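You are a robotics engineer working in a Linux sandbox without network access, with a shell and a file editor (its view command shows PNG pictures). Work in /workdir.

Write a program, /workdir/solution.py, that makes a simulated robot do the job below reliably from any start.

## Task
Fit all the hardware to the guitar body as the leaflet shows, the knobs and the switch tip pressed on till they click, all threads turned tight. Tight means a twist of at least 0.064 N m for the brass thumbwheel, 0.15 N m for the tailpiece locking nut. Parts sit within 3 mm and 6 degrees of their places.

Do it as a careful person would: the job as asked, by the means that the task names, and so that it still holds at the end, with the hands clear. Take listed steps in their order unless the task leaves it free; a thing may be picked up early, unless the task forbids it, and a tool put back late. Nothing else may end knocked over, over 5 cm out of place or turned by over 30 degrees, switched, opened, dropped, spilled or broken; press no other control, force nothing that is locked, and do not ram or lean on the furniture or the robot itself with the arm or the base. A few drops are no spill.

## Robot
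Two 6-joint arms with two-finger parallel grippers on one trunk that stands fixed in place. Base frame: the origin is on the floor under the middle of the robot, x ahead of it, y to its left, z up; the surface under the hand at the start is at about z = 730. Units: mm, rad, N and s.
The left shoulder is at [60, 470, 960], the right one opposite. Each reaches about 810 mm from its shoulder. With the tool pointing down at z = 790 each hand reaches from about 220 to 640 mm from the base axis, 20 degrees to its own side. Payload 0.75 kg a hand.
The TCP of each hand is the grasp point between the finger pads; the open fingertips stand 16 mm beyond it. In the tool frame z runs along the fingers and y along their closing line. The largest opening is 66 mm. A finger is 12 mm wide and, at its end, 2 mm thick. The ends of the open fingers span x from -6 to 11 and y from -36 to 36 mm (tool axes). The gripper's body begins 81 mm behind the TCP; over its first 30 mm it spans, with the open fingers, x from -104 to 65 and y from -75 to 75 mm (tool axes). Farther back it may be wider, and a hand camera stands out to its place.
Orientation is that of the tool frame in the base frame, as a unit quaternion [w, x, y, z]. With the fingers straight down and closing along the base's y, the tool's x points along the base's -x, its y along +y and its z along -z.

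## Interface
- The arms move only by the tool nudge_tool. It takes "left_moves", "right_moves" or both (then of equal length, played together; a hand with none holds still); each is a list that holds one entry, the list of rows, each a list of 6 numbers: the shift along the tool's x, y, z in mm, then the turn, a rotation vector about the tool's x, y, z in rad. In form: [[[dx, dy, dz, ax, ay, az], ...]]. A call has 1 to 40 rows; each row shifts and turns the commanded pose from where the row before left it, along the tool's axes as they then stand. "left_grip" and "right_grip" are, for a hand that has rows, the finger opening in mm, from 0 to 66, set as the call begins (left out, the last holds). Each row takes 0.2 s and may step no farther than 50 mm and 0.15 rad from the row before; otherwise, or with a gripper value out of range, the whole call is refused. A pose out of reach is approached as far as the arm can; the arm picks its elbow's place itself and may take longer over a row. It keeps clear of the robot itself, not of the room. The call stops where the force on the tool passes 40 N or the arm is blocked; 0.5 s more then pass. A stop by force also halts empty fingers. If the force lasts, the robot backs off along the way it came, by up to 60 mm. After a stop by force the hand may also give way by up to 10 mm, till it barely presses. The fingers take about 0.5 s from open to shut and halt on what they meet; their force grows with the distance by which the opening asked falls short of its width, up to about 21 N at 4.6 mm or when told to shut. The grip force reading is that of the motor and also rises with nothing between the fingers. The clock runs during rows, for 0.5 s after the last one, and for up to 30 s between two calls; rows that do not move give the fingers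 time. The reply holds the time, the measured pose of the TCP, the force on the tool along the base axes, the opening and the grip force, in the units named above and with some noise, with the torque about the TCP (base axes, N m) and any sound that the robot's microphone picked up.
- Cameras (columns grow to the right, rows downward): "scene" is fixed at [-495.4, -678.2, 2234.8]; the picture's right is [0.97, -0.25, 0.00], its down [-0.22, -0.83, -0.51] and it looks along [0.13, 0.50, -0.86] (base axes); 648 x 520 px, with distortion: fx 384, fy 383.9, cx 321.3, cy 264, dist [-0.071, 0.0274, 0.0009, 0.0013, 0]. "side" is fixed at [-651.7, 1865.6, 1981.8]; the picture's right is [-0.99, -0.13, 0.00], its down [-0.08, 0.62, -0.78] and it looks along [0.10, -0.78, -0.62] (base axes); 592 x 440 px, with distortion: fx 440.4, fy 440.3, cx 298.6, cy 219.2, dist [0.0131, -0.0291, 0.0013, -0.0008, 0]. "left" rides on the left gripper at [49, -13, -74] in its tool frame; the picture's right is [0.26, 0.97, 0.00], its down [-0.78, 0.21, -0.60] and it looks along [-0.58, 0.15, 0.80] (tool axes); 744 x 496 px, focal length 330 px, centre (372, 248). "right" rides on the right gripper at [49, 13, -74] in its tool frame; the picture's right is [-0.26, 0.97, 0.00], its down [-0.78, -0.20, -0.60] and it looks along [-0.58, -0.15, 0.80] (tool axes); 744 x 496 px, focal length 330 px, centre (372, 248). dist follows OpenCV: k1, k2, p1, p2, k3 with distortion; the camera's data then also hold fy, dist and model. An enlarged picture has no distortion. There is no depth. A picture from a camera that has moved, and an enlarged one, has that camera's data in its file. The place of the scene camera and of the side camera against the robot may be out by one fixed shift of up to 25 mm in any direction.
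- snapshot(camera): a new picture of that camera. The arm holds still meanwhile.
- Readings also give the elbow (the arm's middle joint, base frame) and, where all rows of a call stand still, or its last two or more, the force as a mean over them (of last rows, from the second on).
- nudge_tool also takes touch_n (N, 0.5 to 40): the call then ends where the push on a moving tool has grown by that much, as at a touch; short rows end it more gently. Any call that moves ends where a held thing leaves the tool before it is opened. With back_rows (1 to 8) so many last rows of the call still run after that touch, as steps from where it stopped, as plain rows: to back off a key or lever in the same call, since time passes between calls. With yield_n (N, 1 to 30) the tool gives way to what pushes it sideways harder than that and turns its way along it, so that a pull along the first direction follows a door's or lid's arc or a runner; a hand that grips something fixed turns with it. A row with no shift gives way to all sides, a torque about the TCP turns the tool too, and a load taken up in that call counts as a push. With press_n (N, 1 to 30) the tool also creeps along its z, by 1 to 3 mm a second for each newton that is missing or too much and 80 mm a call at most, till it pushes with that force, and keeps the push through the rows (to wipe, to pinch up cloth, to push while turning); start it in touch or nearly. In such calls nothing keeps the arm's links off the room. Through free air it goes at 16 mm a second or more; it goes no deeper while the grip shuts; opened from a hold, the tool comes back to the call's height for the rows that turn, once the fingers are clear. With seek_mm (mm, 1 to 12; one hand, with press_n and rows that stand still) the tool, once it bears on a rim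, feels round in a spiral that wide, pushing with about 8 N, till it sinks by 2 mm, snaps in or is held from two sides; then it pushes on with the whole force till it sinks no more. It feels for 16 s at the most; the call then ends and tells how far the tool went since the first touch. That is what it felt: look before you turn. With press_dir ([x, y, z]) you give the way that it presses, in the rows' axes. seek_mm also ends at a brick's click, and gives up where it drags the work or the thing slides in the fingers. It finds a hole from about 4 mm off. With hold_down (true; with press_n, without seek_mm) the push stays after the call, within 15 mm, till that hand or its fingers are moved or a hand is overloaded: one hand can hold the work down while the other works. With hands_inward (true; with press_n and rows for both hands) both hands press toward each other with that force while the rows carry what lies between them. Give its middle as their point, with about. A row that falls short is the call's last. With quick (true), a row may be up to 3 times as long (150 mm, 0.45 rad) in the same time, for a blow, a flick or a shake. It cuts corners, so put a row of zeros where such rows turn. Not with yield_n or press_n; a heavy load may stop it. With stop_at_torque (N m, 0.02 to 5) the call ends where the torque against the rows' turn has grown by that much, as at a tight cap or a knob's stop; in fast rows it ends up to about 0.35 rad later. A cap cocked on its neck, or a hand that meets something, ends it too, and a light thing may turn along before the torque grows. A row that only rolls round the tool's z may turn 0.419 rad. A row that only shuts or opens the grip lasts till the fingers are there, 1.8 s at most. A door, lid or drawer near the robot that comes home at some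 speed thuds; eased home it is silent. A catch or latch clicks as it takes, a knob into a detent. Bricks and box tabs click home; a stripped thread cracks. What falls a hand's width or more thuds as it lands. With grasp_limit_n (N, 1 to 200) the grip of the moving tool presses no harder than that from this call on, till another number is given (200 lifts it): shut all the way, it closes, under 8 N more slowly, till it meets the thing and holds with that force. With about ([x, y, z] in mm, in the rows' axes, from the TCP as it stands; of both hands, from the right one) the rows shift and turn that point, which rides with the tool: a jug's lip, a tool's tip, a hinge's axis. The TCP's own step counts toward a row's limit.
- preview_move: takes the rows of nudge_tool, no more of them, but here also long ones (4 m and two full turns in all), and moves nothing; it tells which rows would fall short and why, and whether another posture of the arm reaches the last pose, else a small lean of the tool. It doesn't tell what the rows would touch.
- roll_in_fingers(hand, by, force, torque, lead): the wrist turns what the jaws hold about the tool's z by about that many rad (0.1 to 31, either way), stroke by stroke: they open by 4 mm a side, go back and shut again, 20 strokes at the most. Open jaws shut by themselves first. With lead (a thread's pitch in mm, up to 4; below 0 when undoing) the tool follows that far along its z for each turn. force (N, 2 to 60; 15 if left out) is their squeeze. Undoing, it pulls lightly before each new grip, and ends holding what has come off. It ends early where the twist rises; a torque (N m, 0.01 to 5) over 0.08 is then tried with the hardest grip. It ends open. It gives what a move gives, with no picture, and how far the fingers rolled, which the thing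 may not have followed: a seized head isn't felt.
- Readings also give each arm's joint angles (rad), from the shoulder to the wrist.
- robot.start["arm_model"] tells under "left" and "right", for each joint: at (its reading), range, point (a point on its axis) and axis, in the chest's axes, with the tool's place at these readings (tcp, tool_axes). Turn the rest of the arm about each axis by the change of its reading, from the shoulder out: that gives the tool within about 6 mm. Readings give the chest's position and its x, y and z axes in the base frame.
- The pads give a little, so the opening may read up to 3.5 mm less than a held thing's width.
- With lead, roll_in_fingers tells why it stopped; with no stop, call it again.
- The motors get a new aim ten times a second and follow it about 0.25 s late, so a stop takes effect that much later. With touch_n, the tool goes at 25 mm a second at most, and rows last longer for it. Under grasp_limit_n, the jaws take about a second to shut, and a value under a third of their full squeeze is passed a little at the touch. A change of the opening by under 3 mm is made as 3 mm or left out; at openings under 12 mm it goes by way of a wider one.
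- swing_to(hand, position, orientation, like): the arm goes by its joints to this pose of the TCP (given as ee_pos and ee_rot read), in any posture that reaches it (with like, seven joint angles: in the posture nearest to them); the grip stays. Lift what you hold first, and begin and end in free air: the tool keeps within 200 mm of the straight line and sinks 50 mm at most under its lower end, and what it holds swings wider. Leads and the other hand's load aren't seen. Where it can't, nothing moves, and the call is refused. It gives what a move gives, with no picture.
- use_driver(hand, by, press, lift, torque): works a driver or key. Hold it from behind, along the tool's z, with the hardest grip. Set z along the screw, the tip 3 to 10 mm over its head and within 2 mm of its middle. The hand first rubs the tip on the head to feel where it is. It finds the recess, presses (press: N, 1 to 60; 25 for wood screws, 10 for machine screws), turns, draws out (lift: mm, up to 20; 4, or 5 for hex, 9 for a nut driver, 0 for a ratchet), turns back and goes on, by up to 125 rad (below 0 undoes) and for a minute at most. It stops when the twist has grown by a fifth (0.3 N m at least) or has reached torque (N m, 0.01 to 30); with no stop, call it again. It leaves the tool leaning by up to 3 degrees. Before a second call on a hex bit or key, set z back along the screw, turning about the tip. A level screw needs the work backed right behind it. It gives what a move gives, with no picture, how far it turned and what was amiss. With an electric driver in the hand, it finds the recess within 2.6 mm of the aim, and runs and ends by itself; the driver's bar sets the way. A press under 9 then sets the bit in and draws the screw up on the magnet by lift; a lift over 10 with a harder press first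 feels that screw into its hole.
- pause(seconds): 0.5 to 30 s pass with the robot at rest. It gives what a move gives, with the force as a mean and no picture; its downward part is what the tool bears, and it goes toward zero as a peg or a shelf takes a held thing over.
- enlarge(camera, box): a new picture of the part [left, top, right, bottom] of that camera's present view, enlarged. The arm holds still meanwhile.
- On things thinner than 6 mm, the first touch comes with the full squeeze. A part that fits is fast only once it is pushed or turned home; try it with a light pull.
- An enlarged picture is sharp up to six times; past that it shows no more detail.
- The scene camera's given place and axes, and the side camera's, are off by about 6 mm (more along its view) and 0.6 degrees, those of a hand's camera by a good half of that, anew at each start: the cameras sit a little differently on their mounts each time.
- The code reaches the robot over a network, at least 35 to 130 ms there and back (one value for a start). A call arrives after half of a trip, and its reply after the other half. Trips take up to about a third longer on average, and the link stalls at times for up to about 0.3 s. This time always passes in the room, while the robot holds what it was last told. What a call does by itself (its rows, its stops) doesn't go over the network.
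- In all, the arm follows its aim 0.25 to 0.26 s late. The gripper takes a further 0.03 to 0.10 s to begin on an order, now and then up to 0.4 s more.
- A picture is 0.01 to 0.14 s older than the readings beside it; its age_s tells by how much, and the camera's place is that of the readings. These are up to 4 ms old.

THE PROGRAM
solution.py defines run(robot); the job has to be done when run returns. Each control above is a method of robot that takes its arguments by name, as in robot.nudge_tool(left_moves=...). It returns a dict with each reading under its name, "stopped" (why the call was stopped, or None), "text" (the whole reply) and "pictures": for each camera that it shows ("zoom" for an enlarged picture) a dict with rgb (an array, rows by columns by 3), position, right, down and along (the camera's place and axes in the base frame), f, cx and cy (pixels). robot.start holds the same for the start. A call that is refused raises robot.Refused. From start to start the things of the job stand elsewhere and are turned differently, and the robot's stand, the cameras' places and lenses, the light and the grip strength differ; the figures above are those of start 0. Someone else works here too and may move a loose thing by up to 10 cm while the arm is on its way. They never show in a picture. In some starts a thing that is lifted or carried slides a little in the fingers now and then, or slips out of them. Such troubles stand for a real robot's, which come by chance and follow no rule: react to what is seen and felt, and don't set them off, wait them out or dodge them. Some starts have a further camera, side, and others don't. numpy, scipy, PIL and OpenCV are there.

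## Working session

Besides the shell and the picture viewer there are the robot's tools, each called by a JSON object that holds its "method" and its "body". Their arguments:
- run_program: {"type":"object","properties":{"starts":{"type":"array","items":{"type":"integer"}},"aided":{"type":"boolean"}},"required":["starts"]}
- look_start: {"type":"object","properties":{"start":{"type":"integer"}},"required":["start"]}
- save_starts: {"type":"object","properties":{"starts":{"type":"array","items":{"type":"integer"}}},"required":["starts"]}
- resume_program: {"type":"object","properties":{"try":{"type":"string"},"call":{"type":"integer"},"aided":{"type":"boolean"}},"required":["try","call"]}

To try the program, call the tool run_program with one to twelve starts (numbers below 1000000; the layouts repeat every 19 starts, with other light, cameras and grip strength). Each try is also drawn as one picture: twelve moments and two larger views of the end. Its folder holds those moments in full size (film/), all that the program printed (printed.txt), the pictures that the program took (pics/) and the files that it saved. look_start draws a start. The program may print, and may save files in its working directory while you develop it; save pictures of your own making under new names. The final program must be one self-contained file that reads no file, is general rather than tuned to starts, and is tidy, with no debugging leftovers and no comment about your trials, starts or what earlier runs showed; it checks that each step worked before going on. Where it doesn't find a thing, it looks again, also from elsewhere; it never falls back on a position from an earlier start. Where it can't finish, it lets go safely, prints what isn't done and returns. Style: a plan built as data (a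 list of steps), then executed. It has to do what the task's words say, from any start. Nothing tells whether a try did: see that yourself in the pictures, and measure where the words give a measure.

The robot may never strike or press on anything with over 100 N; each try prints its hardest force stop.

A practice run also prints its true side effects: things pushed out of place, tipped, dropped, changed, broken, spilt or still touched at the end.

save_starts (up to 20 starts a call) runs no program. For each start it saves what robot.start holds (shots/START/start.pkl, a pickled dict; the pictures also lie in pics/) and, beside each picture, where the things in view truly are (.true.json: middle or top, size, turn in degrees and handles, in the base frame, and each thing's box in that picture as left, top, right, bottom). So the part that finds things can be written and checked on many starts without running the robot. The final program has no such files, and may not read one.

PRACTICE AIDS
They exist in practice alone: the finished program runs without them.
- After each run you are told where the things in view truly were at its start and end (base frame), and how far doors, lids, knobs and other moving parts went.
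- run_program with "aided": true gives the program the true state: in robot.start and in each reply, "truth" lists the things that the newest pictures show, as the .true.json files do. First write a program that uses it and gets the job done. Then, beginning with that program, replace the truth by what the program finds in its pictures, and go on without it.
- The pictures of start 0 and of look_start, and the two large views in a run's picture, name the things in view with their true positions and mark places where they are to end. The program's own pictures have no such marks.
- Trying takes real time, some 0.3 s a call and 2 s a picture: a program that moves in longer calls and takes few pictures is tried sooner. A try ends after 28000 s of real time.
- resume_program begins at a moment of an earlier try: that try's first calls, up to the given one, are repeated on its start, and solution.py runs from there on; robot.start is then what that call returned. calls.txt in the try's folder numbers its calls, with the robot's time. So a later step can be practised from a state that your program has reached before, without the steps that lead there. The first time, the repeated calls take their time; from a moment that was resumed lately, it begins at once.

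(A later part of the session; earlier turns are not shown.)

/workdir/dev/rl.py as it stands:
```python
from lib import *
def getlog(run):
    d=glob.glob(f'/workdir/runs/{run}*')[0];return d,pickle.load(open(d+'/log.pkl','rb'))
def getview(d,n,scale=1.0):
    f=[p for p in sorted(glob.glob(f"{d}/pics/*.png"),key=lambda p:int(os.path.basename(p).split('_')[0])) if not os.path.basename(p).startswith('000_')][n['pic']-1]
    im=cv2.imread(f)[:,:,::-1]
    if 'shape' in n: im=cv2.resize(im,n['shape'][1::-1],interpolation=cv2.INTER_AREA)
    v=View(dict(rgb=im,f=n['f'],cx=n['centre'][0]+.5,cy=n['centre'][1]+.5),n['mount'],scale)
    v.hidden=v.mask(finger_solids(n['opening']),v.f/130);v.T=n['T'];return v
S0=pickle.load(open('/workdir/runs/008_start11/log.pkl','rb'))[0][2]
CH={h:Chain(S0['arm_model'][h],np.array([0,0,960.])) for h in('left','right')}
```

```bash
cd /workdir; cat src/h_find.py; cat dev/hs.py
```

```text
# ----------------------------------------------------------------------------
# Recognising loose parts in pictures.
# ----------------------------------------------------------------------------
CELL = 1.25
HOLE = 0.07     # contrast by which a hole shows
ON_SIDE = about_axis(1, np.pi / 2)
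LEANS = np.array([np.eye(3)] + [rot(heading(a * np.pi / 6) * t * DEG) for t in range(4, 45, 4) for a in np.arange(12.0)])


def fixtures():
    """Where things are that pass for small parts: pins, rests, and the edges of guitar and bench."""
    found = np.ones(MAP_SIZE, np.float32)
    paint(found, np.array([(-197, -485), (LEAFLET_X - 20, -485), (LEAFLET_X - 20, 480), (-197, 480)]), 0)
    for xy in POSTS + STUDS + VOLUME_POTS + TONE_POTS + [SWITCH] + PEGS:
        paint(found, circle((*xy, 0), 7), 1)
    for x, y, length, width in BARS:
        paint(found, rounded_box(length + 16, width + 16, 1)[0] + (x, y, 0), 1)
    for point in binding(400)[0]:
        paint(found, circle(point, 4), 1)
    return found


FIXTURES = fixtures()


def settled(kind, middle, axes, ground):
    """The pose, with about these axes, in which a part with its middle over this place lies lowest."""
    axes = LEANS @ axes
    skin = (kind.skin - kind.middle) @ np.swapaxes(axes, 1, 2)
    level = (height_at(ground, skin + middle) - skin[..., 2]).max(1)
    best = int((level + 0.6 * (np.arange(len(level)) > 0)).argmin())
    return pose(np.r_[middle[:2], level[best]] - axes[best] @ kind.middle, axes[best])


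def fit_part(views, kind, T, ground, reaches):
    """Fits a resting part to the views. It is free to lean where the ground under it isn't flat."""
    middle = apply(T, kind.middle)
    uneven = np.ptp(height_at(ground, apply(T, kind.skin))) > 1
    lean = 0.1 if uneven else 0.01
    masks = [behind_guitar(view) if middle[2] < FLOOR else view.hidden for view in views]
    fit = fit_edges(views, kind.edges, T, [4, 4, 2 if uneven else 0.7, lean, lean, 0.25], reaches, masks, middle)
    return Part(kind, fit.T, merit=(fit.support + fit.worst) / 2 * min(1.0, 0.6 + 0.6 * fit.seen))


def behind_guitar(view):
    mask, outline = view.hidden.copy(), np.c_[BINDING, np.full(len(BINDING), TOP)]
    if view.depth(outline).min() > 5:
        cv2.fillPoly(mask, [np.clip(view.project(outline), -2e4, 2e4).round().astype(np.int32)], 1)
    return mask


def colours(views, points, normals):
    """The colours of points of a surface, in each view that faces them."""
    found = [np.zeros((0, 3))]
    for view in views:
        uv = view.project(points)
        found.append(view.sample(uv[None])[0][view.sees(uv) & ((unit(view.T[:3, 3] - points) * normals).sum(1) > 0.2)])
    return np.vstack(found)


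def shade(views, part):
    """Whether a knob is white or black: its top may glare, so the darker of its skin tells."""
    kind, R = part.kind, part.T[:3, :3]
    wall = colours(views, apply(part.T, kind.points + kind.middle), kind.normals @ R.T)
    top = colours(views, apply(part.T, 0.7 * kind.points + 2 * kind.middle), R[:, 2])
    dark = min([np.median(c.mean(1)) for c in (wall, top) if len(c) > 5], default=128)
    return "black" if dark < 72 else "white"


def overlap(a, b, margin=0):
    """How much two parts cover each other from above, as a share of the smaller."""
    boxes = [apply(p.T, p.kind.corners + margin * np.tile(p.kind.normals, (2, 1))) for p in (a, b)]
    boxes = [cv2.convexHull(box[:, :2].astype(np.float32)) for box in boxes]
    return cv2.intersectConvexConvex(*boxes)[0] / min(cv2.contourArea(box) for box in boxes)


# -- From afar: matching outlines from above

def doubled(x, y):
    """Directions as unit vectors of twice their angle, so that opposite ones are alike."""
    return unit(np.stack([(x * x - y * y).sum(-1), (2 * x * y).sum(-1)], -1))


def edge_map(view, level):
    """The picture's edges as if they lay at this level, seen from above; and the map's corner."""
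    eye = view.T[:3, 3]
    low = np.maximum(eye[:2] - (eye[2] - level), (-250, -510))
    high = np.minimum(eye[:2] + (eye[2] - level), (LEAFLET_X, 510))
    x, y = np.meshgrid(*[np.arange(a, max(b, a + 160), CELL) for a, b in zip(low, high)], indexing="ij")
    uv = view.project(np.dstack([x, y, np.full_like(x, level)]))
    seen = view.sees(uv.reshape(-1, 2), behind_guitar(view) if level < FLOOR else None, 5).reshape(x.shape)
    across, along = np.gradient(view.sample(uv), axis=(0, 1))
    size = np.sqrt((across ** 2 + along ** 2).sum(-1))
    found = doubled(across, along) * (np.clip((size - 3) / 9, 0, 1) * seen)[..., None]
    return cv2.GaussianBlur(found.astype(np.float32), (0, 0), 0.8), np.r_[low, level]


def outlines(kind):
    """The ways a part may lie: its yaws, its axes, its outline from above, and the height of that."""
    yield range(0, 180, 180 if kind.round else 6), np.eye(3), np.vstack([kind.ring, kind.marks]), kind.height
    if kind in CAPS:
        yield range(0, 180, 20), ON_SIDE, rim(kind.height, kind.width, 1.0, (0, 0, 0), step=1.2), kind.width / 2


def guesses(view, found, corner, kind, ground):
    """Poses at which a part's outline matches an edge map best."""
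    eye, half = view.T[:3, 3], int(kind.length * 0.62 / CELL) + 3
    for yaws, face, outline, height in outlines(kind):
        scale = (eye[2] - corner[2]) / (eye[2] - corner[2] + 8 - height)
        yaws, scores = about_axis(2, np.array(yaws) * DEG), []
        for yaw in yaws:
            E = moved(outline, pose(R=yaw))
            pattern = np.zeros((2 * half + 1, 2 * half + 1, 2), np.float32)
            np.add.at(pattern, tuple(np.round(E[:, :2] * scale / CELL).astype(int).T + half),
                      doubled(E[:, 6:7], E[:, 7:8]) / len(E))
            scores.append(cv2.matchTemplate(found, pattern, cv2.TM_CCORR))
        best, which = np.max(scores, axis=0), np.argmax(scores, axis=0)
        peaks = np.argwhere((best == cv2.dilate(best, np.ones((9, 9)))) & (best > 0.26))
        for i, j in sorted(peaks, key=lambda p: -best[tuple(p)])[:24 if kind.round else 3]:
            place = corner + CELL * np.array([i + half, j + half, 0])
            axes, above, middle = yaws[which[i, j]] @ face, kind.middle * (face is not ON_SIDE), place
            for _ in range(2):
                T = settled(kind, middle, axes, ground)
                top = apply(T, kind.middle + above)[2]
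                middle = eye + (place - eye) * (top - eye[2]) / (place[2] - eye[2]) - T[:3, :3] @ above
            if abs(top - corner[2]) < 24:
                yield settled(kind, middle, axes, ground)


def recognise(views, bench, known=(), levels=(8,)):
    """The parts that these views show besides the known ones. Large ones come first, and hide small ones."""
    ground, parts = bench.heights(loose=False), list(known)
    maps = [(view, *edge_map(view, level)) for view in views for level in levels]
    for kinds, least in (([SURROUND, PICKUP, TAILPIECE, BRIDGE], 0.5), ([SHIM], 0.5), ([KNOB, WHEEL, NUT, TIP], 0.25)):
        tried, fitted = [], []
        for (view, found, corner), kind in product(maps, kinds):
            for T in guesses(view, found, corner, kind, ground):
                guess = Part(kind, T)
                if any(overlap(guess, p) > 0.4 for p in parts if norm(p.middle - guess.middle) < 70) or any(
                        p.kind is kind and norm(p.middle - guess.middle) < 2 and abs(p.T[:3, 2] @ T[:3, 2]) > 0.98
                        and abs(p.T[:3, 0] @ T[:3, 0]) > 0.98 for p in tried):
                    continue
                tried.append(guess)
                near = [v for v in views if v is view or (v.sees(v.project([guess.middle]))[0]
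                                                          and unit(v.T[:3, 3] - guess.middle)[2] > 0.65)]
                part = fit_part(near, kind, T, ground, (6, 4, 2))
                if 0.15 < part.merit < 0.5 and len(near) > 1:
                    part.merit = max(part.merit, 0.75 * fit_part([view], kind, part.T, ground, (3, 2)).merit)
                if part.merit > least and not is_false(near, part):
                    part.colour = shade(near, part) if kind is KNOB else ""
                    fitted.append(part)
        for part in sorted(fitted, key=rank, reverse=True):
            if all(overlap(part, p) < 0.25 for p in parts):
                parts.append(part)
    return parts[len(known):]


def is_false(views, part):
    """Whether a supposed part has the colour of something else, or is something fixed to the bench."""
    kind = part.kind
    inside = colours(views, apply(part.T, kind.points * (0.93 if kind is SURROUND else 0.55) + 2 * kind.middle
                                  if abs(part.T[2, 2]) > 0.7 else kind.middle + 0.3 * kind.points), EZ)
    if not len(inside):
        return True
    red, green, blue = inside.T / (inside.mean(1) + 20)
    teal, warm = np.mean((green + blue) / 2 - red > 0.23) > 0.6, np.median(red - blue) > 0.31
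    if kind is WHEEL and (hole_signs(views, part)[1] or 0) < HOLE:
        return True
    mirrors = kind in (NUT, BRIDGE, TAILPIECE) and part.merit > 0.55
    return (not mirrors and (teal or kind in CAPS and warm)) or (kind in CAPS and height_at(FIXTURES, part.middle) > 0)


def rank(part):
    """Of two readings of one thing, the one that explains more edges is the likelier."""
    return part.merit + 0.004 * part.kind.width + 0.15 * (part.kind is WHEEL)


# -- From near: trying every way a small part may lie at a place

def slid(views, kind, T, reach):
    """Pose T, slid over the ground to where the part's edges match the views best, and how well."""
    ticks = np.arange(-reach, reach + 0.1, 0.75)
    shifts, score = np.array(list(product(ticks, ticks, [0]))), 0
    for view in views:
        eye = apply(inverse(T), view.T[:3, 3])
        E = moved(kind.edges(eye, 0.6), T)
        E = E[::len(E) // 60 + 1]
        normal = in_picture(view, E)[1] * 0.55 * view.f / norm(eye)
        uv = view.project(E[:, :3] + shifts[:, None])
        slope = view.sample(uv + normal) - view.sample(uv - normal)
        seen = view.sees(uv.reshape(-1, 2)).reshape(uv.shape[:2])
        score = score + np.where(seen, np.minimum(strength(slope, E[None, :, 9:12]), 24) / 24, 0.3).mean(1) / len(views)
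    return shifted(T, shifts[score.argmax()]), score.max()


def identify(views, middle, ground):
    """The small part that close views show near a place."""
    starts = []
    for kind in (KNOB, WHEEL, NUT, TIP):
        ways = [np.eye(3)] + [about_axis(2, a * DEG) @ ON_SIDE for a in range(0, 180, 15) if kind in CAPS]
        poses = [settled(kind, middle, axes, ground) for axes in ways]
        for out in heading(np.arange(6) * np.pi / 3):
            T = settled(kind, middle + 4 * out, np.eye(3), ground)
            poses += [T] * all(norm(gap(T, other)[2:] * (0.03, 1, 1, 0)) > 0.1 for other in poses)
        found = sorted((slid(views, kind, T, 6) for T in poses), key=lambda pair: -pair[1])
        for T, _ in found[:3]:
            axes = np.eye(3) if T[2, 2] > 0.6 else about_axis(2, np.arctan2(T[1, 2], T[0, 2])) @ ON_SIDE
            starts += [(kind, T), (kind, settled(kind, apply(T, kind.middle), axes, ground))]
    parts = [fit_part(views, kind, T, ground, (8, 5, 3, 2)) for kind, T in starts]
    part = max((p for p in parts if p.kind is not WHEEL or not is_false(views, p)), key=rank)
    part.colour = shade(views, part) if part.kind is KNOB else ""
    return part


def hole_signs(views, part):
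    """For a cap's lower and upper end: how much its middle stands out as a hole; None if not seen."""
    kind, signs = part.kind, []
    out = heading(np.arange(24) * np.pi / 12)
    for z, way in ((0, -1), (kind.height, 1)):
        best = None
        for view in views:
            facing = way * unit(view.T[:3, 3] - part.middle) @ part.T[:3, 2]
            inner, outer = (colours([view], apply(part.T, out * r + z * EZ), way * part.T[:3, 2])
                            for r in (0.6 * kind.bore, kind.bore + 1.3))
            if facing > 0.33 and min(len(inner), len(outer)) > 12:
                face = np.median(outer, axis=0)
                best = max(best or 0, np.percentile(np.linalg.norm(inner - face, axis=1), 60) / (norm(face) + 40))
        signs.append(best)
    return signs


def orient(views, part):
    """Turns a cap's pose over if its hole is seen at the other end. Tells whether an end was seen."""
    lower, upper = hole_signs(views, part)
    if part.kind in CAPS and (HOLE if lower is None else lower) < (HOLE if upper is None else upper):
        part.T = part.T @ pose(part.kind.height * EZ, about_axis(0, np.pi))
    part.oriented = (lower, upper) != (None, None)
    return part.oriented


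from rl import *
import re,collections
def signs2(views,part,pc):
    kind,signs=part.kind,[];out=heading(np.arange(24)*np.pi/12)
    for z,way in((0,-1),(kind.height,1)):
        found=[]
        for view in views:
            uv=np.array([view.project(apply(part.T,out*r+z*EZ)) for r in (0.6*kind.bore,kind.bore+1.3)])
            seen=view.sees(uv[0])&view.sees(uv[1])
            if way*unit(view.T[:3,3]-part.middle)@part.T[:3,2]>0.33 and seen.sum()>12:
                inner,outer=view.sample(uv)[:,seen];d=inner-outer
                found.append(np.percentile(d@unit(np.median(d,0)),pc)/(norm(np.median(outer,0))+40))
        signs.append(max(found,default=None))
    return signs
K={k.name:k for k in KINDS};g=Bench().heights();R=collections.defaultdict(list)
for run in sorted(glob.glob('/workdir/runs/02[568]*')):
    try:d,L=getlog(os.path.basename(run))
    except Exception:continue
    V={n[1]['pic']:n[1] for n in L if n[0]=='view'}
    for l in open(run+'/detail.txt'):
        m=re.search(r'seen (.*?) (\[.*?\]) (\[.*?\]) merit ([\d.]+) p (\d+)',l) or re.search(r'-> (?:white|black|) (.*?) (\[.*?\]) (\[.*?\]) ([\d.]+) ()',l)
        if not m or not K[m[1]].round or float(m[4])<0.45:continue
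        k=K[m[1]];mid=np.array(eval(m[2]));ax=unit(eval(m[3]));call=int(l[1:].split()[0])
        pics=[int(m[5])] if m[5] else [p for p,n in V.items() if n['call']<=call and n['f']>400][-2:]
        vs=[getview(d,V[p]) for p in pics];Rm=rot(turn_onto(EZ,ax));p=Part(k,pose(mid-Rm@k.middle,Rm))
        for a,b,c in zip(hole_signs(vs,p),signs2(vs,p,25),signs2(vs,p,40)):
            if a is not None:R[k.name].append((int(a*100),int(b*100),int(c*100)))
for k,v in R.items():print(k,sorted(v)[::-1][:26])
```

```bash
cd /workdir; cat src/c_shapes.py; sed -n 1,117p src/a_geometry.py
```

```text
# ----------------------------------------------------------------------------
# What the things look like. The work frame has its origin on the job board under the
# guitar's middle, y from the neck to the tail and z up. A part's frame has its origin in
# the middle of its underside and x along its length.
# ----------------------------------------------------------------------------
TABLE, TOP, FLOOR = -9.0, 42.0, 26.0    # heights: bench, guitar top, cavity floor
BOARD = (-170, 160, -370, 370)
CAVITIES = [(0, 0), (0, -90)]
POSTS = [(-37, 48), (37, 48)]
STUDS = [(-41, 102), (41, 102)]
VOLUME_POTS = [(-92, 32), (-126, 72)]
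TONE_POTS = [(-88, 96), (-108, 142)]
SWITCH = (88, -134)
PEGS = [(33, 236), (33, 288), (33, 340)]
BARS = [(104, 265, 68, 8), (104, 315, 68, 8)] + [(101 + x, y, 8, 46) for x in (-40, 40) for y in (-258, -334)]
BINDING = np.array([
    (-29.0, -185.9), (-33.1, -177.7), (-33.5, -167.0), (-34.2, -154.9), (-36.9, -144.9),
    (-41.9, -137.5), (-49.7, -134.4), (-57.7, -135.7), (-65.1, -140.0), (-71.2, -147.6),
    (-75.9, -156.4), (-81.0, -163.0), (-88.8, -165.5), (-96.9, -164.1), (-104.7, -159.8),
    (-111.2, -151.9), (-115.3, -140.6), (-117.4, -126.9), (-117.5, -110.5), (-114.7, -92.4),
    (-109.1, -74.5), (-104.1, -58.9), (-102.0, -45.6), (-103.2, -32.5), (-107.3, -19.1),
    (-115.4, -3.1), (-129.4, 18.2), (-139.7, 35.5), (-146.4, 52.6), (-150.1, 70.1),
    (-151.4, 87.1), (-150.6, 104.4), (-147.3, 122.0), (-142.0, 137.7), (-134.5, 151.5),
    (-124.6, 163.3), (-112.3, 173.2), (-98.2, 181.1), (-83.4, 187.0), (-66.0, 191.9),
    (-41.4, 196.1), (-16.3, 197.8), (12.4, 197.8), (37.6, 196.0), (62.6, 191.5), (80.4, 186.1),
    (94.8, 180.0), (108.5, 172.2), (120.7, 162.7), (130.8, 151.8), (138.9, 139.0), (145.0, 124.1),
    (149.0, 107.0), (150.8, 89.7), (150.7, 72.8), (148.5, 55.0), (143.5, 37.0), (135.0, 18.9),
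    (121.0, -2.3), (111.2, -18.2), (105.9, -30.9), (103.2, -43.7), (102.8, -60.2), (109.2, -84.8),
    (119.9, -110.0), (124.9, -131.6), (124.6, -150.0), (121.6, -165.3), (116.8, -178.7),
    (110.5, -189.2), (102.8, -195.8), (93.6, -198.6), (84.4, -197.6), (77.2, -193.6),
    (72.7, -186.6), (69.8, -177.6), (66.3, -168.4), (59.9, -161.9), (52.4, -160.2),
    (44.6, -161.4), (38.8, -166.4), (35.9, -173.4), (33.5, -182.3), (27.9, -189.4)])


def rounded_box(length, width, corner, step=2.5):
    """Points round a rectangle with rounded corners, in order, and their outward normals."""
    points, normals = [], []
    inner = np.array([length / 2 - corner, width / 2 - corner, 0])
    count = int(np.clip(np.ceil(corner * 2.5 / step), 2, 12))
    for quarter in range(4):
        out = heading((quarter + (np.arange(count) + 0.5) / count) * np.pi / 2)
        side = heading(np.array((quarter + 1) * np.pi / 2)).round()
        start, end = np.sign(out[0]) * inner, np.sign(side + cross(EZ, side)) * inner
        n = int(norm(end - start) / step)
        points += [start + corner * out, start + corner * side + np.outer((np.arange(n) + 0.5) / max(n, 1), end - start)]
        normals += [out, np.tile(side, (n, 1))]
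    return np.vstack(points), np.vstack(normals)


def rim(length, width, corner, at, colour=ANY, step=2.5):
    points, normals = rounded_box(length, width, corner, step)
    return edges(points + at, cross(EZ, normals), -normals, colour)


def spot(radius, at, colour=-LIGHT, count=12):
    return circle(at, radius, colour, count)


class Kind:
    """A kind of part: a prism with rounded corners, and the marks on its two faces."""

    def __init__(self, name, size, corner=None, chamfer=0.0, crown=0.0, marks=(), bore=0.0, low=0.0):
        self.name = name
        self.length, self.width, self.height = size
        self.round = corner is None
        self.chamfer, self.crown, self.bore = chamfer, crown, bore
        self.low = low      # how far up its side the fingers end
        corner = self.width / 2 if self.round else corner
        step = min(2.5, self.width / 12)
        self.points, self.normals = rounded_box(self.length, self.width, corner, step)
        self.ring = rim(self.length, self.width, corner, (0, 0, 0), step=step)
        self.marks = np.vstack([np.zeros((0, 13)), *marks])
        self.middle = EZ * self.height / 2
        self.corners = np.vstack([self.points, self.points + EZ * (self.height + crown)])
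        self.skin = np.vstack([self.corners, self.points * 0.4, self.points + self.middle])

    def edges(self, eye, pixel):
        """The edges that are seen from a point given in the part's frame, with pixels of this size."""
        sight = unit(eye - self.middle - self.points)
        facing = (sight * self.normals).sum(1)
        above, below = eye[2] > self.height + 3, eye[2] < -3
        foot, shoulder, top = self.ring.copy(), self.ring.copy(), self.ring.copy()
        shoulder[:, 2] = self.height - 1.2 * self.chamfer
        top[:, :3] += self.height * EZ - self.chamfer * self.normals
        slope_seen, wall_seen = facing + 0.85 * sight[:, 2] > 0.15, facing * self.height > 2 * pixel
        found = [foot[wall_seen | below]]
        if self.chamfer > 2.5 * pixel:
            found += [top[slope_seen | above], shoulder[wall_seen | slope_seen]]
        else:
            inward = np.where(slope_seen, 0.5 * wall_seen, 1.0)[:, None]
            found.append((shoulder + inward * (top - shoulder))[wall_seen | slope_seen | above])
        for k in np.flatnonzero((facing > 0) != np.roll(facing > 0, 1)):
            k = k if abs(facing[k]) < abs(facing[k - 1]) else k - 1
            if abs(sight[k, 2]) < 0.95:
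                found.append(line(foot[k, :3], shoulder[k, :3], -self.normals[k], step=1.2))
        return np.vstack(found + [self.marks] * int(above))


PAIR = (-1, 1)
SIX = np.arange(6) - 2.5
WHEEL = Kind("thumbwheel", (19.8, 19.8, 6), chamfer=0.9, bore=2.7, low=0.5, marks=[spot(2.7, (0, 0, 6), count=16)])
NUT = Kind("locking nut", (17.9, 17.9, 12), chamfer=0.9, bore=3.2)
KNOB = Kind("knob", (24.1, 24.1, 14), chamfer=1.0, bore=3.2)
TIP = Kind("switch tip", (11, 11, 15), chamfer=1.0, bore=2.0)
BRIDGE = Kind("bridge", (88.1, 14.15, 9), 7, crown=4, low=1.5,
              marks=[spot(2.8, (37 * s, 0, 9), count=16) for s in PAIR]
              + [rim(7.7, 8.2, 1, (10.25 * k, 0, 12.1), -BLUE, 3.0) for k in SIX])
TAILPIECE = Kind("tailpiece", (101.1, 19.2, 12), 9.55, crown=4, low=3,
                 marks=[spot(3.3, (41 * s, 0, 12), count=20) for s in PAIR])
SHIM = Kind("shim", (68.5, 36.5, 7.5), 0.3, low=3.8)
PICKUP = Kind("pickup", (70.1, 38.1, 19.5), 3.2, crown=0.7, low=10.5,
              marks=[spot(2.27, (10 * k, 9 * s, 20.4), count=8) for k in SIX for s in PAIR])
SURROUND = Kind("surround", (90.1, 46.1, 8), 3.2, low=1.5,
                marks=[rim(71, 39, 2.2, (0, 0, 8), -LIGHT)]
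                + [spot(1.45, (40.5 * s, 18 * t, 8), count=6) for s in PAIR for t in PAIR])
KINDS = [WHEEL, NUT, KNOB, TIP, BRIDGE, TAILPIECE, SHIM, PICKUP, SURROUND]
CAPS = [NUT, KNOB, TIP]     # these have their hole in one end only


def binding(count):
    """Points along the middle of the guitar's white edge, and their outward normals."""
    run = np.r_[0, np.cumsum(np.linalg.norm(np.diff(BINDING, axis=0), axis=1))]
    curve, at = CubicSpline(run, BINDING), np.linspace(2, run[-1] - 2, count)
    return np.c_[curve(at), np.full(count, TOP)], cross(EZ, np.c_[unit(curve(at, 1)), np.zeros(count)])


def guitar_edges():
    points, out = binding(330)
    x0, x1, y0, y1 = BOARD
    found = [edges(points + s * 1.08 * out, cross(out, EZ), -s * out, LIGHT) for s in PAIR]
    found.append(rim(x1 - x0, y1 - y0, 8, ((x0 + x1) / 2, (y0 + y1) / 2, 0), TEAL, 5.0))
    found += [rim(71.85, 39.85, 2, (*xy, TOP), -WOOD) for xy in CAVITIES]
    found += [circle((*xy, TOP + 1.6), 6.1, BLUE) for xy in POSTS]
    found += [circle((*xy, TOP + 3.1), 7.1, BLUE) for xy in STUDS]
    found.append(circle((*SWITCH, TOP + 1), 16.05, LIGHT, 40))
    for xy, out in product(VOLUME_POTS + TONE_POTS, heading(np.arange(6) * np.pi / 3 + np.pi / 2)):
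        middle, along = np.r_[xy, TOP + 2.65] + 5.8 * out, 2.5 * cross(EZ, out)
        found.append(line(middle - along, middle + along, -out, BLUE, count=3))
    return np.vstack(found)


GUITAR_EDGES = guitar_edges()

# The fingers, in the tool's frame.
PAD_X, FINGER_END = 3.5, 16.0


def finger_edges(opening):
    found = []
    for s in PAIR:
        near = np.array([PAD_X + 4.88, s * (opening / 2 + 1.8), FINGER_END])
        far = np.array([PAD_X - 4.88, s * (opening / 2 - 0.1), FINGER_END])
        up_near, up_far = np.array([0.196, s * 0.443, -1]), np.array([-0.366, s * 0.101, -1])
        found += [line(far + EX, far + 8.8 * EX, (0, -s, 0.3), LIGHT, count=12),
                  line(far + 2 * up_far, far + 50 * up_far, (0, -s, 0), LIGHT, count=30),
                  line(near + 3 * up_near, near + 30 * up_near, (1, 0, 0.3), LIGHT, count=20)]
    return np.vstack(found)


def finger_solids(opening):
    blade = [(-4.9, 0, 16), (4.9, 0, 16), (-4.9, 1.9, 16), (4.9, 1.9, 16), (15, 5, -35), (15, 24.6, -35),
             (-23.5, 5, -35), (-23.5, 24, -35), (-33.5, 7.5, -62), (17.5, 7.5, -62)]
    root = [(x, y, z) for x, z in ((-32, -62), (-2, -35), (18, -35), (23, -40), (25, -48), (25, -66))
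            for y in (4, 28)]
    return [(np.array(solid) + (PAD_X, opening / 2, 0)) * (1, s, 1) for solid in (blade, root) for s in PAIR]


def finger_points(opening):
    """Points on the fingers' skin, for keeping them off things."""
    return np.array([(PAD_X + x, s * (opening / 2 + y), FINGER_END - up)
                     for up in (0, 3, 7, 12, 19, 28, 40, 55) for s in PAIR
                     for x in (-5 - 0.37 * up, 0, 5 + 0.2 * up) for y in (0.1 * up, 2 + 0.44 * up)])


BODY_POINTS = np.array(list(product(np.linspace(-104, 65, 9), np.linspace(-75, 75, 7), (-81.0,)))
                       + list(product((-104, 65), np.linspace(-75, 75, 7), (-111.0,)))
                       + list(product((60,), (-25, 0, 25), (-70.0,))) + list(product((-70, 70), (-60, 0, 60), (-160.0, -220.0))))


from collections import Counter
from contextlib import suppress
from dataclasses import dataclass
from itertools import product

import cv2
import numpy as np
from scipy.interpolate import CubicSpline
from scipy.spatial.transform import Rotation


class Trouble(Exception):
    """A step didn't work out."""


# ----------------------------------------------------------------------------
# Geometry. A pose is a 4 x 4 matrix; lengths are in mm, angles in rad.
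# ----------------------------------------------------------------------------
EX, EY, EZ = np.eye(3)
DEG = np.pi / 180


def unit(v):
    v = np.asarray(v, float)
    return v / np.maximum(np.linalg.norm(v, axis=-1, keepdims=True), 1e-12)


def norm(v):
    return float(np.linalg.norm(v))


def cross(a, b):
    a, b = np.asarray(a), np.asarray(b)
    return np.stack([a[..., 1] * b[..., 2] - a[..., 2] * b[..., 1],
                     a[..., 2] * b[..., 0] - a[..., 0] * b[..., 2],
                     a[..., 0] * b[..., 1] - a[..., 1] * b[..., 0]], axis=-1)


def rot(vector):
    return cv2.Rodrigues(np.array(vector, float))[0]


def rotvec(R):
    skew = 0.5 * np.array([R[2, 1] - R[1, 2], R[0, 2] - R[2, 0], R[1, 0] - R[0, 1]])
    sine, cosine = norm(skew), 0.5 * (np.trace(R) - 1)
    if cosine < -0.9:
        return Rotation.from_matrix(R).as_rotvec()
    return skew * (np.arctan2(sine, cosine) / sine if sine > 1e-9 else 1.0)


def pose(p=(0, 0, 0), R=None):
    T = np.eye(4)
    T[:3, 3] = p
    if R is not None:
        T[:3, :3] = R
    return T


def inverse(T):
    return pose(-T[:3, :3].T @ T[:3, 3], T[:3, :3].T)


def apply(T, points):
    return np.asarray(points, float) @ T[:3, :3].T + T[:3, 3]


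def carried(poses, points):
    """Points, given in a frame, for many poses of that frame."""
    return points @ np.swapaxes(poses[..., :3, :3], -1, -2) + poses[..., None, :3, 3]


def poses_of(positions, axes):
    shape = np.broadcast_shapes(np.shape(positions)[:-1], axes.shape[:-2])
    T = np.tile(np.eye(4), (*shape, 1, 1))
    T[..., :3, :3], T[..., :3, 3] = axes, positions
    return T


def shifted(T, by):
    return pose(T[:3, 3] + by, T[:3, :3])


def turned(T, vector, about):
    R = rot(vector)
    return pose(about + R @ (T[:3, 3] - about), R @ T[:3, :3])


def gap(A, B):
    """The shift and the turn that lead from pose A to pose B."""
    return np.r_[B[:3, 3] - A[:3, 3], rotvec(B[:3, :3] @ A[:3, :3].T)]


def blend(A, B, share):
    step = gap(A, B) * share
    return pose(A[:3, 3] + step[:3], rot(step[3:]) @ A[:3, :3])


def turn_onto(a, b):
    """The least turn that lays direction a onto direction b."""
    axis = cross(a, b)
    if norm(axis) < 1e-9 and a @ b < 0:
        return np.pi * unit(cross(a, EX if abs(a[0]) < 0.9 else EY))
    return unit(axis) * np.arctan2(norm(axis), a @ b)


def angle(a, b):
    return float(np.arccos(np.clip(unit(a) @ unit(b), -1, 1)))


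def short_of(value, wanted):
    return np.maximum(wanted - value, 0)


def heading(a):
    return np.stack([np.cos(a), np.sin(a), np.zeros_like(a)], axis=-1)
```

```bash
cd /workdir; ls runs | tail -20; grep -n "stroke\|gauge\|probe\|STROKE\|STEP\|RECOVER" runs/028_start143/detail.txt | cut -c1-210 | head -60; cat dev/devlog.py; cat dev/x9.py
```

```text
025_start117
025_start140
025_start159
025_start174
026_start117
026_start119
026_start140
026_start143
026_start155
026_start158
026_start159
027_start6
028_start117
028_start119
028_start140
028_start143
028_start155
028_start158
028_start159
029_start143
1:[2 4s] STEP tailpiece at (0, 102)
58:[105 224s] STEP locking nut at (-41, 102)
62:[110 231s] RECOVER the locking nut isn't at [-19. 276.   5.]
63:[112 234s] STEP locking nut at (-41, 102)
82:[141 286s]  STROKE left tilt -5 deg 330.0
84:[144 293s]    gauge 62.0 -> 62.6 [-0.1, 0.1, 62.6] sup 0.89 p 56 T[-41.0, 102.0, 63.0] t0
86:[149 313s]    stroke  k 44 turns 0.97 z 61.9 pad [1.2, -0.8, 65.7] M [0.03, -0.15, 0.05] F [5.0, -7.0, -7.0] w 17.0 []
88:[156 340s]    stroke  k 44 turns 1.93 z 61.2 pad [0.7, -0.4, 66.1] M [-0.05, -0.03, 0.06] F [8.0, -9.0, -7.0] w 16.8 []
90:[160 352s]    gauge 61.2 -> 60.8 [-0.0, 0.1, 60.8] sup 0.83 p 57 T[-41.0, 102.0, 61.0] t0
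92:[165 372s]    stroke  k 44 turns 2.90 z 60.2 pad [0.7, -0.2, 64.6] M [0.16, 0.12, 0.13] F [11.0, -11.0, -6.0] w 16.8 []
94:[173 401s]    stroke  k 44 turns 3.87 z 59.5 pad [0.2, 0.2, 64.8] M [0.12, 0.07, 0.07] F [8.0, -9.0, -5.0] w 16.8 []
96:[177 413s]    gauge 59.5 -> 59.0 [-0.1, 0.1, 59.0] sup 0.81 p 58 T[-41.0, 102.0, 59.0] t0
98:[184 431s]    stroke  k 44 turns 4.83 z 58.3 pad [-0.6, 0.3, 63.7] M [0.16, 0.12, 0.16] F [8.0, -8.0, -4.0] w 16.8 []
100:[194 464s]    stroke  k 44 turns 5.80 z 57.6 pad [-0.0, 0.0, 62.9] M [0.13, -0.01, 0.07] F [10.0, -13.0, -7.0] w 16.8 []
102:[198 476s]    gauge 57.6 -> 57.4 [-0.0, 0.1, 57.4] sup 0.83 p 59 T[-41.0, 102.0, 57.0] t0
104:[204 492s]    stroke STOP k 27 turns 6.41 z 56.9 pad [0.0, 1.1, 62.7] M [-0.05, -0.06, -0.02] F [-2.0, 2.0, -1.0] w 16.8 []
106:[207 499s]    gauge 56.9 -> 57.0 [0.0, 0.2, 56.9] sup 0.83 p 60 T[-41.0, 102.0, 57.0] t0
108:[213 509s]    stroke  k 4 turns 6.55 z 56.9 pad [0.7, -4.6, 64.1] M [-0.09, -0.14, 0.19] F [-8.0, 5.0, 4.0] w 16.8 []
110:[220 516s]    stroke STOP k 0 turns 6.60 z 56.9 pad [0.7, -1.3, 61.9] M [0.17, -0.05, 0.06] F [2.0, -1.0, 1.0] w 16.8 []
112:[223 518s]    gauge 56.9 -> 57.0 [-0.1, 0.1, 56.8] sup 0.82 p 61 T[-41.0, 102.0, 57.0] t0
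114:[227 526s]    stroke  k 4 turns 6.73 z 56.9 pad [0.2, -1.2, 62.5] M [-0.02, -0.07, 0.22] F [-7.0, 6.0, 3.0] w 16.8 []
116:[236 535s]    stroke STOP k 0 turns 6.78 z 56.9 pad [0.6, -1.2, 62.3] M [0.2, 0.0, 0.04] F [2.0, -2.0, 2.0] w 16.8 []
118:[239 538s]    gauge 56.9 -> 57.0 [-0.1, 0.1, 56.8] sup 0.82 p 62 T[-41.0, 102.0, 57.0] t0
120:[243 547s]    stroke  k 4 turns 6.91 z 56.9 pad [0.4, -2.8, 62.5] M [0.15, 0.0, 0.16] F [-6.0, 3.0, 4.0] w 16.8 []
122:[250 554s]    stroke STOP k 1 turns 6.98 z 56.9 pad [0.7, -1.2, 62.6] M [0.13, 0.12, 0.02] F [2.0, -3.0, 0.0] w 16.8 []
124:[253 557s]    gauge 56.9 -> 57.0 [-0.0, 0.1, 56.8] sup 0.78 p 63 T[-41.0, 102.0, 57.0] t0
126:[259 566s]    stroke  k 4 turns 7.12 z 56.9 pad [0.2, -0.6, 61.1] M [-0.01, -0.15, 0.17] F [-8.0, 7.0, 3.0] w 16.8 []
128:[266 573s]    stroke STOP k 1 turns 7.19 z 56.9 pad [0.6, -0.6, 62.7] M [0.11, 0.07, 0.05] F [2.0, -2.0, 0.0] w 16.8 []
130:[269 576s]    gauge 56.9 -> 57.0 [-0.0, 0.1, 56.8] sup 0.85 p 64 T[-41.0, 102.0, 57.0] t0
132:[274 584s]    stroke  k 4 turns 7.32 z 56.9 pad [0.0, -1.8, 62.1] M [-0.02, -0.15, 0.12] F [-7.0, 5.0, 1.0] w 16.8 []
134:[283 593s]    stroke STOP k 1 turns 7.39 z 56.9 pad [0.0, 0.2, 60.9] M [0.12, -0.09, 0.17] F [3.0, -3.0, -1.0] w 16.8 []
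136:[286 596s]    gauge 56.9 -> 57.0 [0.0, 0.1, 57.0] sup 0.86 p 65 T[-41.0, 102.0, 57.0] t0
138:[290 603s]    stroke  k 4 turns 7.52 z 56.9 pad [0.1, -1.9, 62.7] M [-0.04, -0.13, 0.1] F [-8.0, 6.0, 2.0] w 16.8 []
140:[296 610s]    stroke STOP k 1 turns 7.60 z 56.9 pad [0.3, -0.4, 62.5] M [-0.01, 0.08, 0.05] F [2.0, -3.0, -1.0] w 16.8 []
142:[299 612s]    gauge 56.9 -> 57.0 [-0.1, 0.1, 56.7] sup 0.86 p 66 T[-41.0, 102.0, 57.0] t0
144:[302 620s]    stroke  k 4 turns 7.73 z 56.9 pad [0.5, -0.5, 61.7] M [0.06, -0.12, 0.11] F [-7.0, 6.0, 2.0] w 16.8 []
146:[308 627s]    stroke STOP k 1 turns 7.80 z 56.9 pad [0.1, -0.1, 62.2] M [0.17, -0.04, 0.24] F [2.0, -2.0, -0.0] w 16.8 []
148:[311 629s]    gauge 56.9 -> 57.0 [0.0, 0.2, 56.8] sup 0.86 p 67 T[-41.0, 102.0, 57.0] t0
150:[314 637s]    stroke  k 4 turns 7.93 z 56.9 pad [0.2, -0.6, 61.9] M [-0.03, -0.15, 0.07] F [-9.0, 6.0, 1.0] w 16.8 []
152:[320 643s]    stroke STOP k 1 turns 8.00 z 56.9 pad [0.0, -0.1, 62.8] M [-0.06, -0.17, -0.05] F [1.0, -1.0, -3.0] w 16.8 []
154:[323 646s]    gauge 56.9 -> 57.0 [-0.0, 0.1, 56.9] sup 0.83 p 68 T[-41.0, 102.0, 57.0] t0
156:[326 652s]    stroke  k 4 turns 8.14 z 56.9 pad [0.1, -2.0, 62.8] M [-0.01, -0.21, 0.11] F [-8.0, 5.0, 2.0] w 16.8 []
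158:[334 661s]    stroke STOP k 1 turns 8.21 z 56.9 pad [0.0, -0.0, 62.1] M [0.14, 0.08, 0.01] F [3.0, -2.0, -1.0] w 16.8 []
160:[337 663s]    gauge 56.9 -> 57.0 [0.0, 0.2, 56.9] sup 0.88 p 69 T[-41.0, 102.0, 57.0] t0
162:[340 671s]    stroke  k 4 turns 8.34 z 56.9 pad [0.0, -1.5, 62.4] M [0.14, 0.04, 0.1] F [-5.0, 4.0, 4.0] w 16.8 []
164:[346 678s]    stroke STOP k 1 turns 8.41 z 56.9 pad [-0.6, 0.3, 61.1] M [0.2, -0.03, 0.07] F [2.0, -3.0, -1.0] w 16.8 []
166:[349 680s]    gauge 56.9 -> 57.0 [-0.0, 0.1, 56.9] sup 0.84 p 70 T[-41.0, 102.0, 57.0] t0
168:[353 688s]    stroke  k 4 turns 8.55 z 56.9 pad [-0.0, -0.6, 61.7] M [-0.03, -0.15, 0.17] F [-8.0, 6.0, 0.0] w 17.0 []
170:[360 695s]    stroke STOP k 1 turns 8.62 z 56.9 pad [1.1, -2.1, 62.3] M [-0.04, -0.15, 0.06] F [2.0, -1.0, 1.0] w 16.8 []
172:[363 698s]    gauge 56.9 -> 57.0 [-0.0, 0.1, 56.8] sup 0.87 p 71 T[-41.0, 102.0, 57.0] t0
174:[366 706s]    stroke  k 4 turns 8.75 z 56.9 pad [-0.0, -1.1, 61.1] M [-0.05, -0.22, 0.09] F [-7.0, 6.0, -1.0] w 17.0 []
176:[372 712s]    stroke STOP k 1 turns 8.82 z 56.9 pad [-0.4, 0.5, 61.1] M [0.21, -0.08, 0.26] F [1.0, -2.0, -3.0] w 16.8 []
178:[375 714s]    gauge 56.9 -> 57.0 [-0.1, 0.1, 56.7] sup 0.89 p 72 T[-41.0, 102.0, 57.0] t0
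180:[378 721s]    stroke  k 4 turns 8.95 z 56.9 pad [-0.1, -1.0, 61.4] M [0.02, -0.18, 0.14] F [-9.0, 6.0, 1.0] w 17.0 []
182:[384 728s]    stroke STOP k 1 turns 9.03 z 56.9 pad [-0.0, -0.1, 61.6] M [0.17, -0.06, 0.02] F [3.0, -3.0, -1.0] w 16.8 []
184:[387 730s]    gauge 56.9 -> 57.0 [-0.0, 0.1, 56.8] sup 0.86 p 73 T[-41.0, 102.0, 57.0] t0
186:[390 737s]    stroke  k 4 turns 9.16 z 56.9 pad [0.1, -2.4, 62.7] M [-0.03, -0.18, 0.14] F [-8.0, 6.0, 2.0] w 17.0 []
188:[396 744s]    stroke STOP k 2 turns 9.25 z 56.9 pad [-0.1, -0.7, 60.9] M [0.15, -0.1, 0.07] F [3.0, -3.0, -2.0] w 16.8 []
190:[399 747s]    gauge 56.9 -> 57.0 [-0.0, 0.1, 56.7] sup 0.86 p 74 T[-41.0, 102.0, 57.0] t0
192:[403 753s]    stroke STOP k 2 turns 9.34 z 57.0 pad [0.3, -1.0, 62.1] M [0.14, -0.02, 0.06] F [2.0, -2.0, -1.0] w 16.8 []


# ---- DEV ONLY
import pickle, time, os, traceback
np.set_printoptions(precision=2, suppress=True, linewidth=200)
LOG = []
class Tap:
    def __init__(s, r):
        s.r = r; s.start = r.start; s.Refused = r.Refused; s.n = 0; s.pic = 0; s.t = 0
    def __getattr__(s, name):
        def f(**k):
            r = getattr(s.r, name)(**k); s.n += 1
            if name in ('snapshot', 'enlarge'): s.pic += 1
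            if r.get('t'): s.t = r['t']
            LOG.append(('call', s.n, name, k, {a: b for a, b in r.items() if a != 'pictures'}))
            return r
        return f
def note(tag, **k): LOG.append((tag, k))
def save_log(): pickle.dump(LOG, open('log.pkl', 'wb'))
def overlay(name, view, sets, sc=1):
    im = view.rgb[:, :, ::-1].copy()
    if sc != 1: im = cv2.resize(im, None, fx=sc, fy=sc, interpolation=cv2.INTER_CUBIC)
    for E, col, mask in sets:
        uv = view.project(E[:, :3]); ok = view.sees(uv, mask) & (view.depth(E[:, :3]) > 20)
        for p in uv[ok]: cv2.circle(im, tuple(int(x) for x in ((p + 0.5) * sc - 0.5) * 16), 14, col, -1, cv2.LINE_AA, 4)
    cv2.imwrite(name + '.jpg', im, [cv2.IMWRITE_JPEG_QUALITY, 90])
_follow = Arm.follow
def follow(s, path, grip=None, learn=0.2, **o):
    q0, lead = s.q.copy(), s.slack.copy(); r = _follow(s, path, grip, learn, **o)
    note('follow', side=s.side, q0=q0, path=np.array(path), q=s.q.copy(), aim=s.aim.copy(), sag=lead, learn=learn, call=s.robot.n, miss=gap(s.tool, s.tool_at(path[-1])))
    return r
Arm.follow = follow
_view = Arm.view
def view(s, box=None, f=None):
    v = _view(s, box, f); v.pic = s.robot.pic
    note('view', side=s.side, pic=v.pic, q=s.q.copy(), T=v.T.copy(), mount=s.mount, opening=s.opening, f=v.f, centre=v.centre, shape=v.rgb.shape, held=s.held and (s.held.kind.name, s.held.T.copy()), call=s.robot.n)
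    return v
Arm.view = view
_look = look
def look(arm, bench, search=False):
    T = arm.tool; v = _look(arm, bench, search)
    note('look', side=arm.side, pic=v.pic, T=v.T.copy(), tool=arm.tool, q=arm.q.copy(), step=gap(T, arm.tool), support=v.fit.support, count=v.fit.count, located=v.located, cov=v.fit.cov, error=arm.error.copy())
    if VERBOSE or not v.located: print(f'  look {arm.side[0]} p{v.pic} c{arm.robot.n} sup {v.fit.support:.2f} n{v.fit.count}', gap(T, arm.tool)[:3], np.degrees(gap(T, arm.tool)[3:]), 'sd', np.sqrt(np.diag(v.fit.cov))[:3])
    if not v.located or v.fit.support < 0.8: overlay(f'look{v.pic:03d}', v, [(v.E, (0, 255, 0), v.used)])
    return v
VERBOSE = True

def sounds(arm):
    return [l for l in arm.heard.split('\n') if not l.startswith(('left', 'right', 'chest', 't:'))]
import io
class _P(pickle.Pickler):
    def persistent_id(s, o):
        if isinstance(o, Tap): return ('robot',)
        if isinstance(o, type) and globals().get(o.__name__) is o and o.__module__ == __name__: return ('g', o.__name__)
        if isinstance(o, Kind): return ('g', [k for k, v in globals().items() if v is o][0])
def keep(name, robot, *things):
    _P(open(f'/workdir/dev/state_{name}.pkl', 'wb')).dump(things); print('KEPT', name, 'at call', robot.n)
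def back(name, robot):
    class U(pickle.Unpickler):
        def persistent_load(s, i): return robot if i[0] == 'robot' else globals()[i[1]]
    return U(open(f'/workdir/dev/state_{name}.pkl', 'rb')).load()
def run(robot):
    r = Tap(robot); ROB.append(r)
    class U(pickle.Unpickler):
        def persistent_load(s, i): return r if i[0] == 'robot' else globals()[i[1]]
    job = U(open('/workdir/runs/028_start143/state112.pkl', 'rb')).load(); arm = job.arms[0]; bench = job.bench
    arm.read(robot.start); arm.stand(); arm.grip(36); step = PLAN[10]; part = Part(NUT, job.seat_of(step))
    def yaw():
        t = [t for t in LOG[-1][4]['truth'] if 'nut' in t['name']] if LOG[-1][0] == 'call' else [t for t in LOG[-2][4]['truth'] if 'nut' in t['name']]
        return int(min(t, key=lambda t: norm(np.array(t['centre']) - (408, 152, 802)))['yaw'])
    def tq(n=1):
        v = [-arm.torque @ arm.tool[:3, 2]]
        for _ in range(n - 1): arm.send([arm.aim]); v.append(-arm.torque @ arm.tool[:3, 2])
        return [int(100 * x) for x in v]
    def P(a, tilt=-5, low=4.8, dx=0): return pose(part.T[:3, 3], about_axis(2, a * DEG)) @ pose((dx, 0, 0)) @ side_hold(tilt * DEG, low)
    def take(a, *k):
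        arm.grip(36); arm.move(shifted(arm.tool, 12 * EZ), 6)
        for s in np.linspace(0, 1, 2)[1:]: arm.follow([arm.q + (arm.joints_for(shifted(P(a, *k), 12 * EZ)) - arm.q) * j / 12 for j in range(1, 13)])
        look(arm, bench); descend(arm, P(a, *k)); arm.grip(0)
    def sweep(a, b, n, *k, **o): return arm.follow(arm.joints_for([P(x, *k) for x in np.linspace(a, b, n + 1)[1:]]), learn=0, **o)
    a0 = float(np.degrees(np.arctan2(-arm.tool[1, 0], -arm.tool[0, 0]))); print('a0', a0)
    try:
        take(a0); print('yaw', yaw()); sweep(a0, a0 - 170, 22); out = []
        for k in range(22):
            a = a0 - 170 - 3 * k; sweep(a, a - 3, 1); t = tq(2); out.append('%d:%d,%d' % (yaw(), *t))
        print('ramp', ' '.join(out)); arm.ease()
        for torque in (0.15, 0.2, 0.3):
            take(a0 - 170, 0, 4.8, -3.5)
            rep = r.roll_in_fingers(hand='left', by=1.0, force=60, torque=torque, lead=0.1); arm.read(rep)
            print('roll', torque, yaw(), [l for l in sounds(arm) if l][:3]); arm.stand()
        for name, k in (('t-5', (-5, 4.8, 0)), ('deep', (0, 1, 0)), ('t20', (20, 2, 0)), ('t40', (40, 2, 0)), ('dx-3', (0, 2, -3))):
            base = 0 if name != 't20' and name != 't40' else 0
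            take(base + 15, *k); out = []
            for j in range(5): sweep(15 - 6 * j, 9 - 6 * j, 2, *k); out += tq()
            print(name, out, 'yaw', yaw(), 'w', arm.opening); arm.ease()
        take(-15, 0, 2); out = []
        for j in range(10): sweep(-15 + 2 * j, -13 + 2 * j, 1, 0, 2); t = tq(2); out.append('%d:%d,%d' % (yaw(), *t))
        print('undo', ' '.join(out)); arm.ease(); arm.grip(36)
    except Exception: traceback.print_exc(limit=-3, file=__import__('sys').stdout)
    save_log()
ROB = []; VERBOSE = False
```

```bash
cd /workdir; cat runs/029_start143/printed.txt | cut -c1-600; ls runs/029_start143 runs/028_start117 | head -40; grep -n "probe\|STROKE" runs/028_start11[79]/detail.txt runs/028_start140/detail.txt | cut -c1-200; ls runs/028_start117/*.txt
```

```text
a0 127.34108233967838
yaw 174
ramp 1:17,17 -2:18,19 -5:18,15 -8:15,20 -11:22,15 -14:16,18 -17:21,18 -19:21,22 -22:23,24 -25:20,16 -28:22,22 -31:28,20 -33:25,24 -35:34,28 -36:33,26 -36:29,20 -36:32,22 -37:27,28 -37:18,20 -37:25,17 -37:12,6 -37:19,12
roll 0.15 -38 ['fingers rolled: 0.436', 'strokes: 2', 'stopped: the twist at the wrist rose to the torque asked for']
roll 0.2 -38 ['fingers rolled: 0.384', 'strokes: 2', 'stopped: the twist at the wrist rose to the torque asked for']
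roll 0.3 -38 ['fingers rolled: 0.279', 'strokes: 2', 'stopped: the twist at the wrist rose to the torque asked for']
t-5 [21, 35, 30, 27, 22] yaw -38 w 17.0
deep [16, 27, 30, 29, 23] yaw -39 w 17.0
t20 [15, 25, 23, 20, 10] yaw -40 w 17.0
t40 [11, 31, 22, 38, 0] yaw -40 w 17.0
dx-3 [11, 24, 37, 33, 22] yaw -41 w 16.8
undo -41:-28,-21 -41:-22,-21 -41:-23,-21 -40:-13,-12 -40:-20,-17 -40:-17,-14 -40:-18,-15 -40:-20,-11 -40:-22,-23 -40:-21,-18
runs/028_start117:
013id.jpg
015id.jpg
026seen.jpg
027hold.jpg
029hold.jpg
030hold.jpg
040meas.jpg
042seen.jpg
043hold.jpg
045hold.jpg
046hold.jpg
061meas.jpg
063seen.jpg
064hold.jpg
066hold.jpg
067hold.jpg
069meas.jpg
calls.txt
detail.txt
film
film.png
log.pkl
pics
printed.txt
solution.py
state2.pkl
state250.pkl
state645.pkl

runs/029_start143:
calls.txt
film
film.png
log.pkl
pics
printed.txt
solution.py
runs/028_start117/detail.txt:45:[78 184s]  STROKE left tilt 20 deg 120.0
runs/028_start117/detail.txt:107:[245 511s]    probe [-0.17, -0.21, -0.19, -0.18, -0.25, -0.22, -0.27, -0.28] grip 21.9 []
runs/028_start117/detail.txt:129:[279 566s]  STROKE left tilt 35 deg 75.0
runs/028_start117/detail.txt:257:[640 1140s]    probe [0.04, -0.26, -0.2, -0.23, -0.25, -0.18, -0.15, -0.19] grip 22.5 []
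runs/028_start119/detail.txt:46:[85 201s]  STROKE left tilt 20 deg 120.0
runs/028_start119/detail.txt:128:[316 631s]    probe [-0.07, -0.24, -0.2, -0.26, -0.21, -0.19, -0.25, -0.24] grip 22.9 []
runs/028_start119/detail.txt:149:[350 683s]  STROKE left tilt 35 deg 90.0
runs/028_start119/detail.txt:213:[522 996s]    probe [0.04, -0.16, -0.11, -0.11, -0.14, -0.13, -0.31, -0.23] grip 22.7 []
runs/028_start140/detail.txt:64:[113 238s]  STROKE left tilt -5 deg 337.5
runs/028_start140/detail.txt:178:[377 771s]  STROKE left tilt -5 deg 337.5
runs/028_start140/detail.txt:393:[856 1549s]  STROKE left tilt -5 deg 337.5
runs/028_start117/calls.txt
runs/028_start117/detail.txt
runs/028_start117/printed.txt
```

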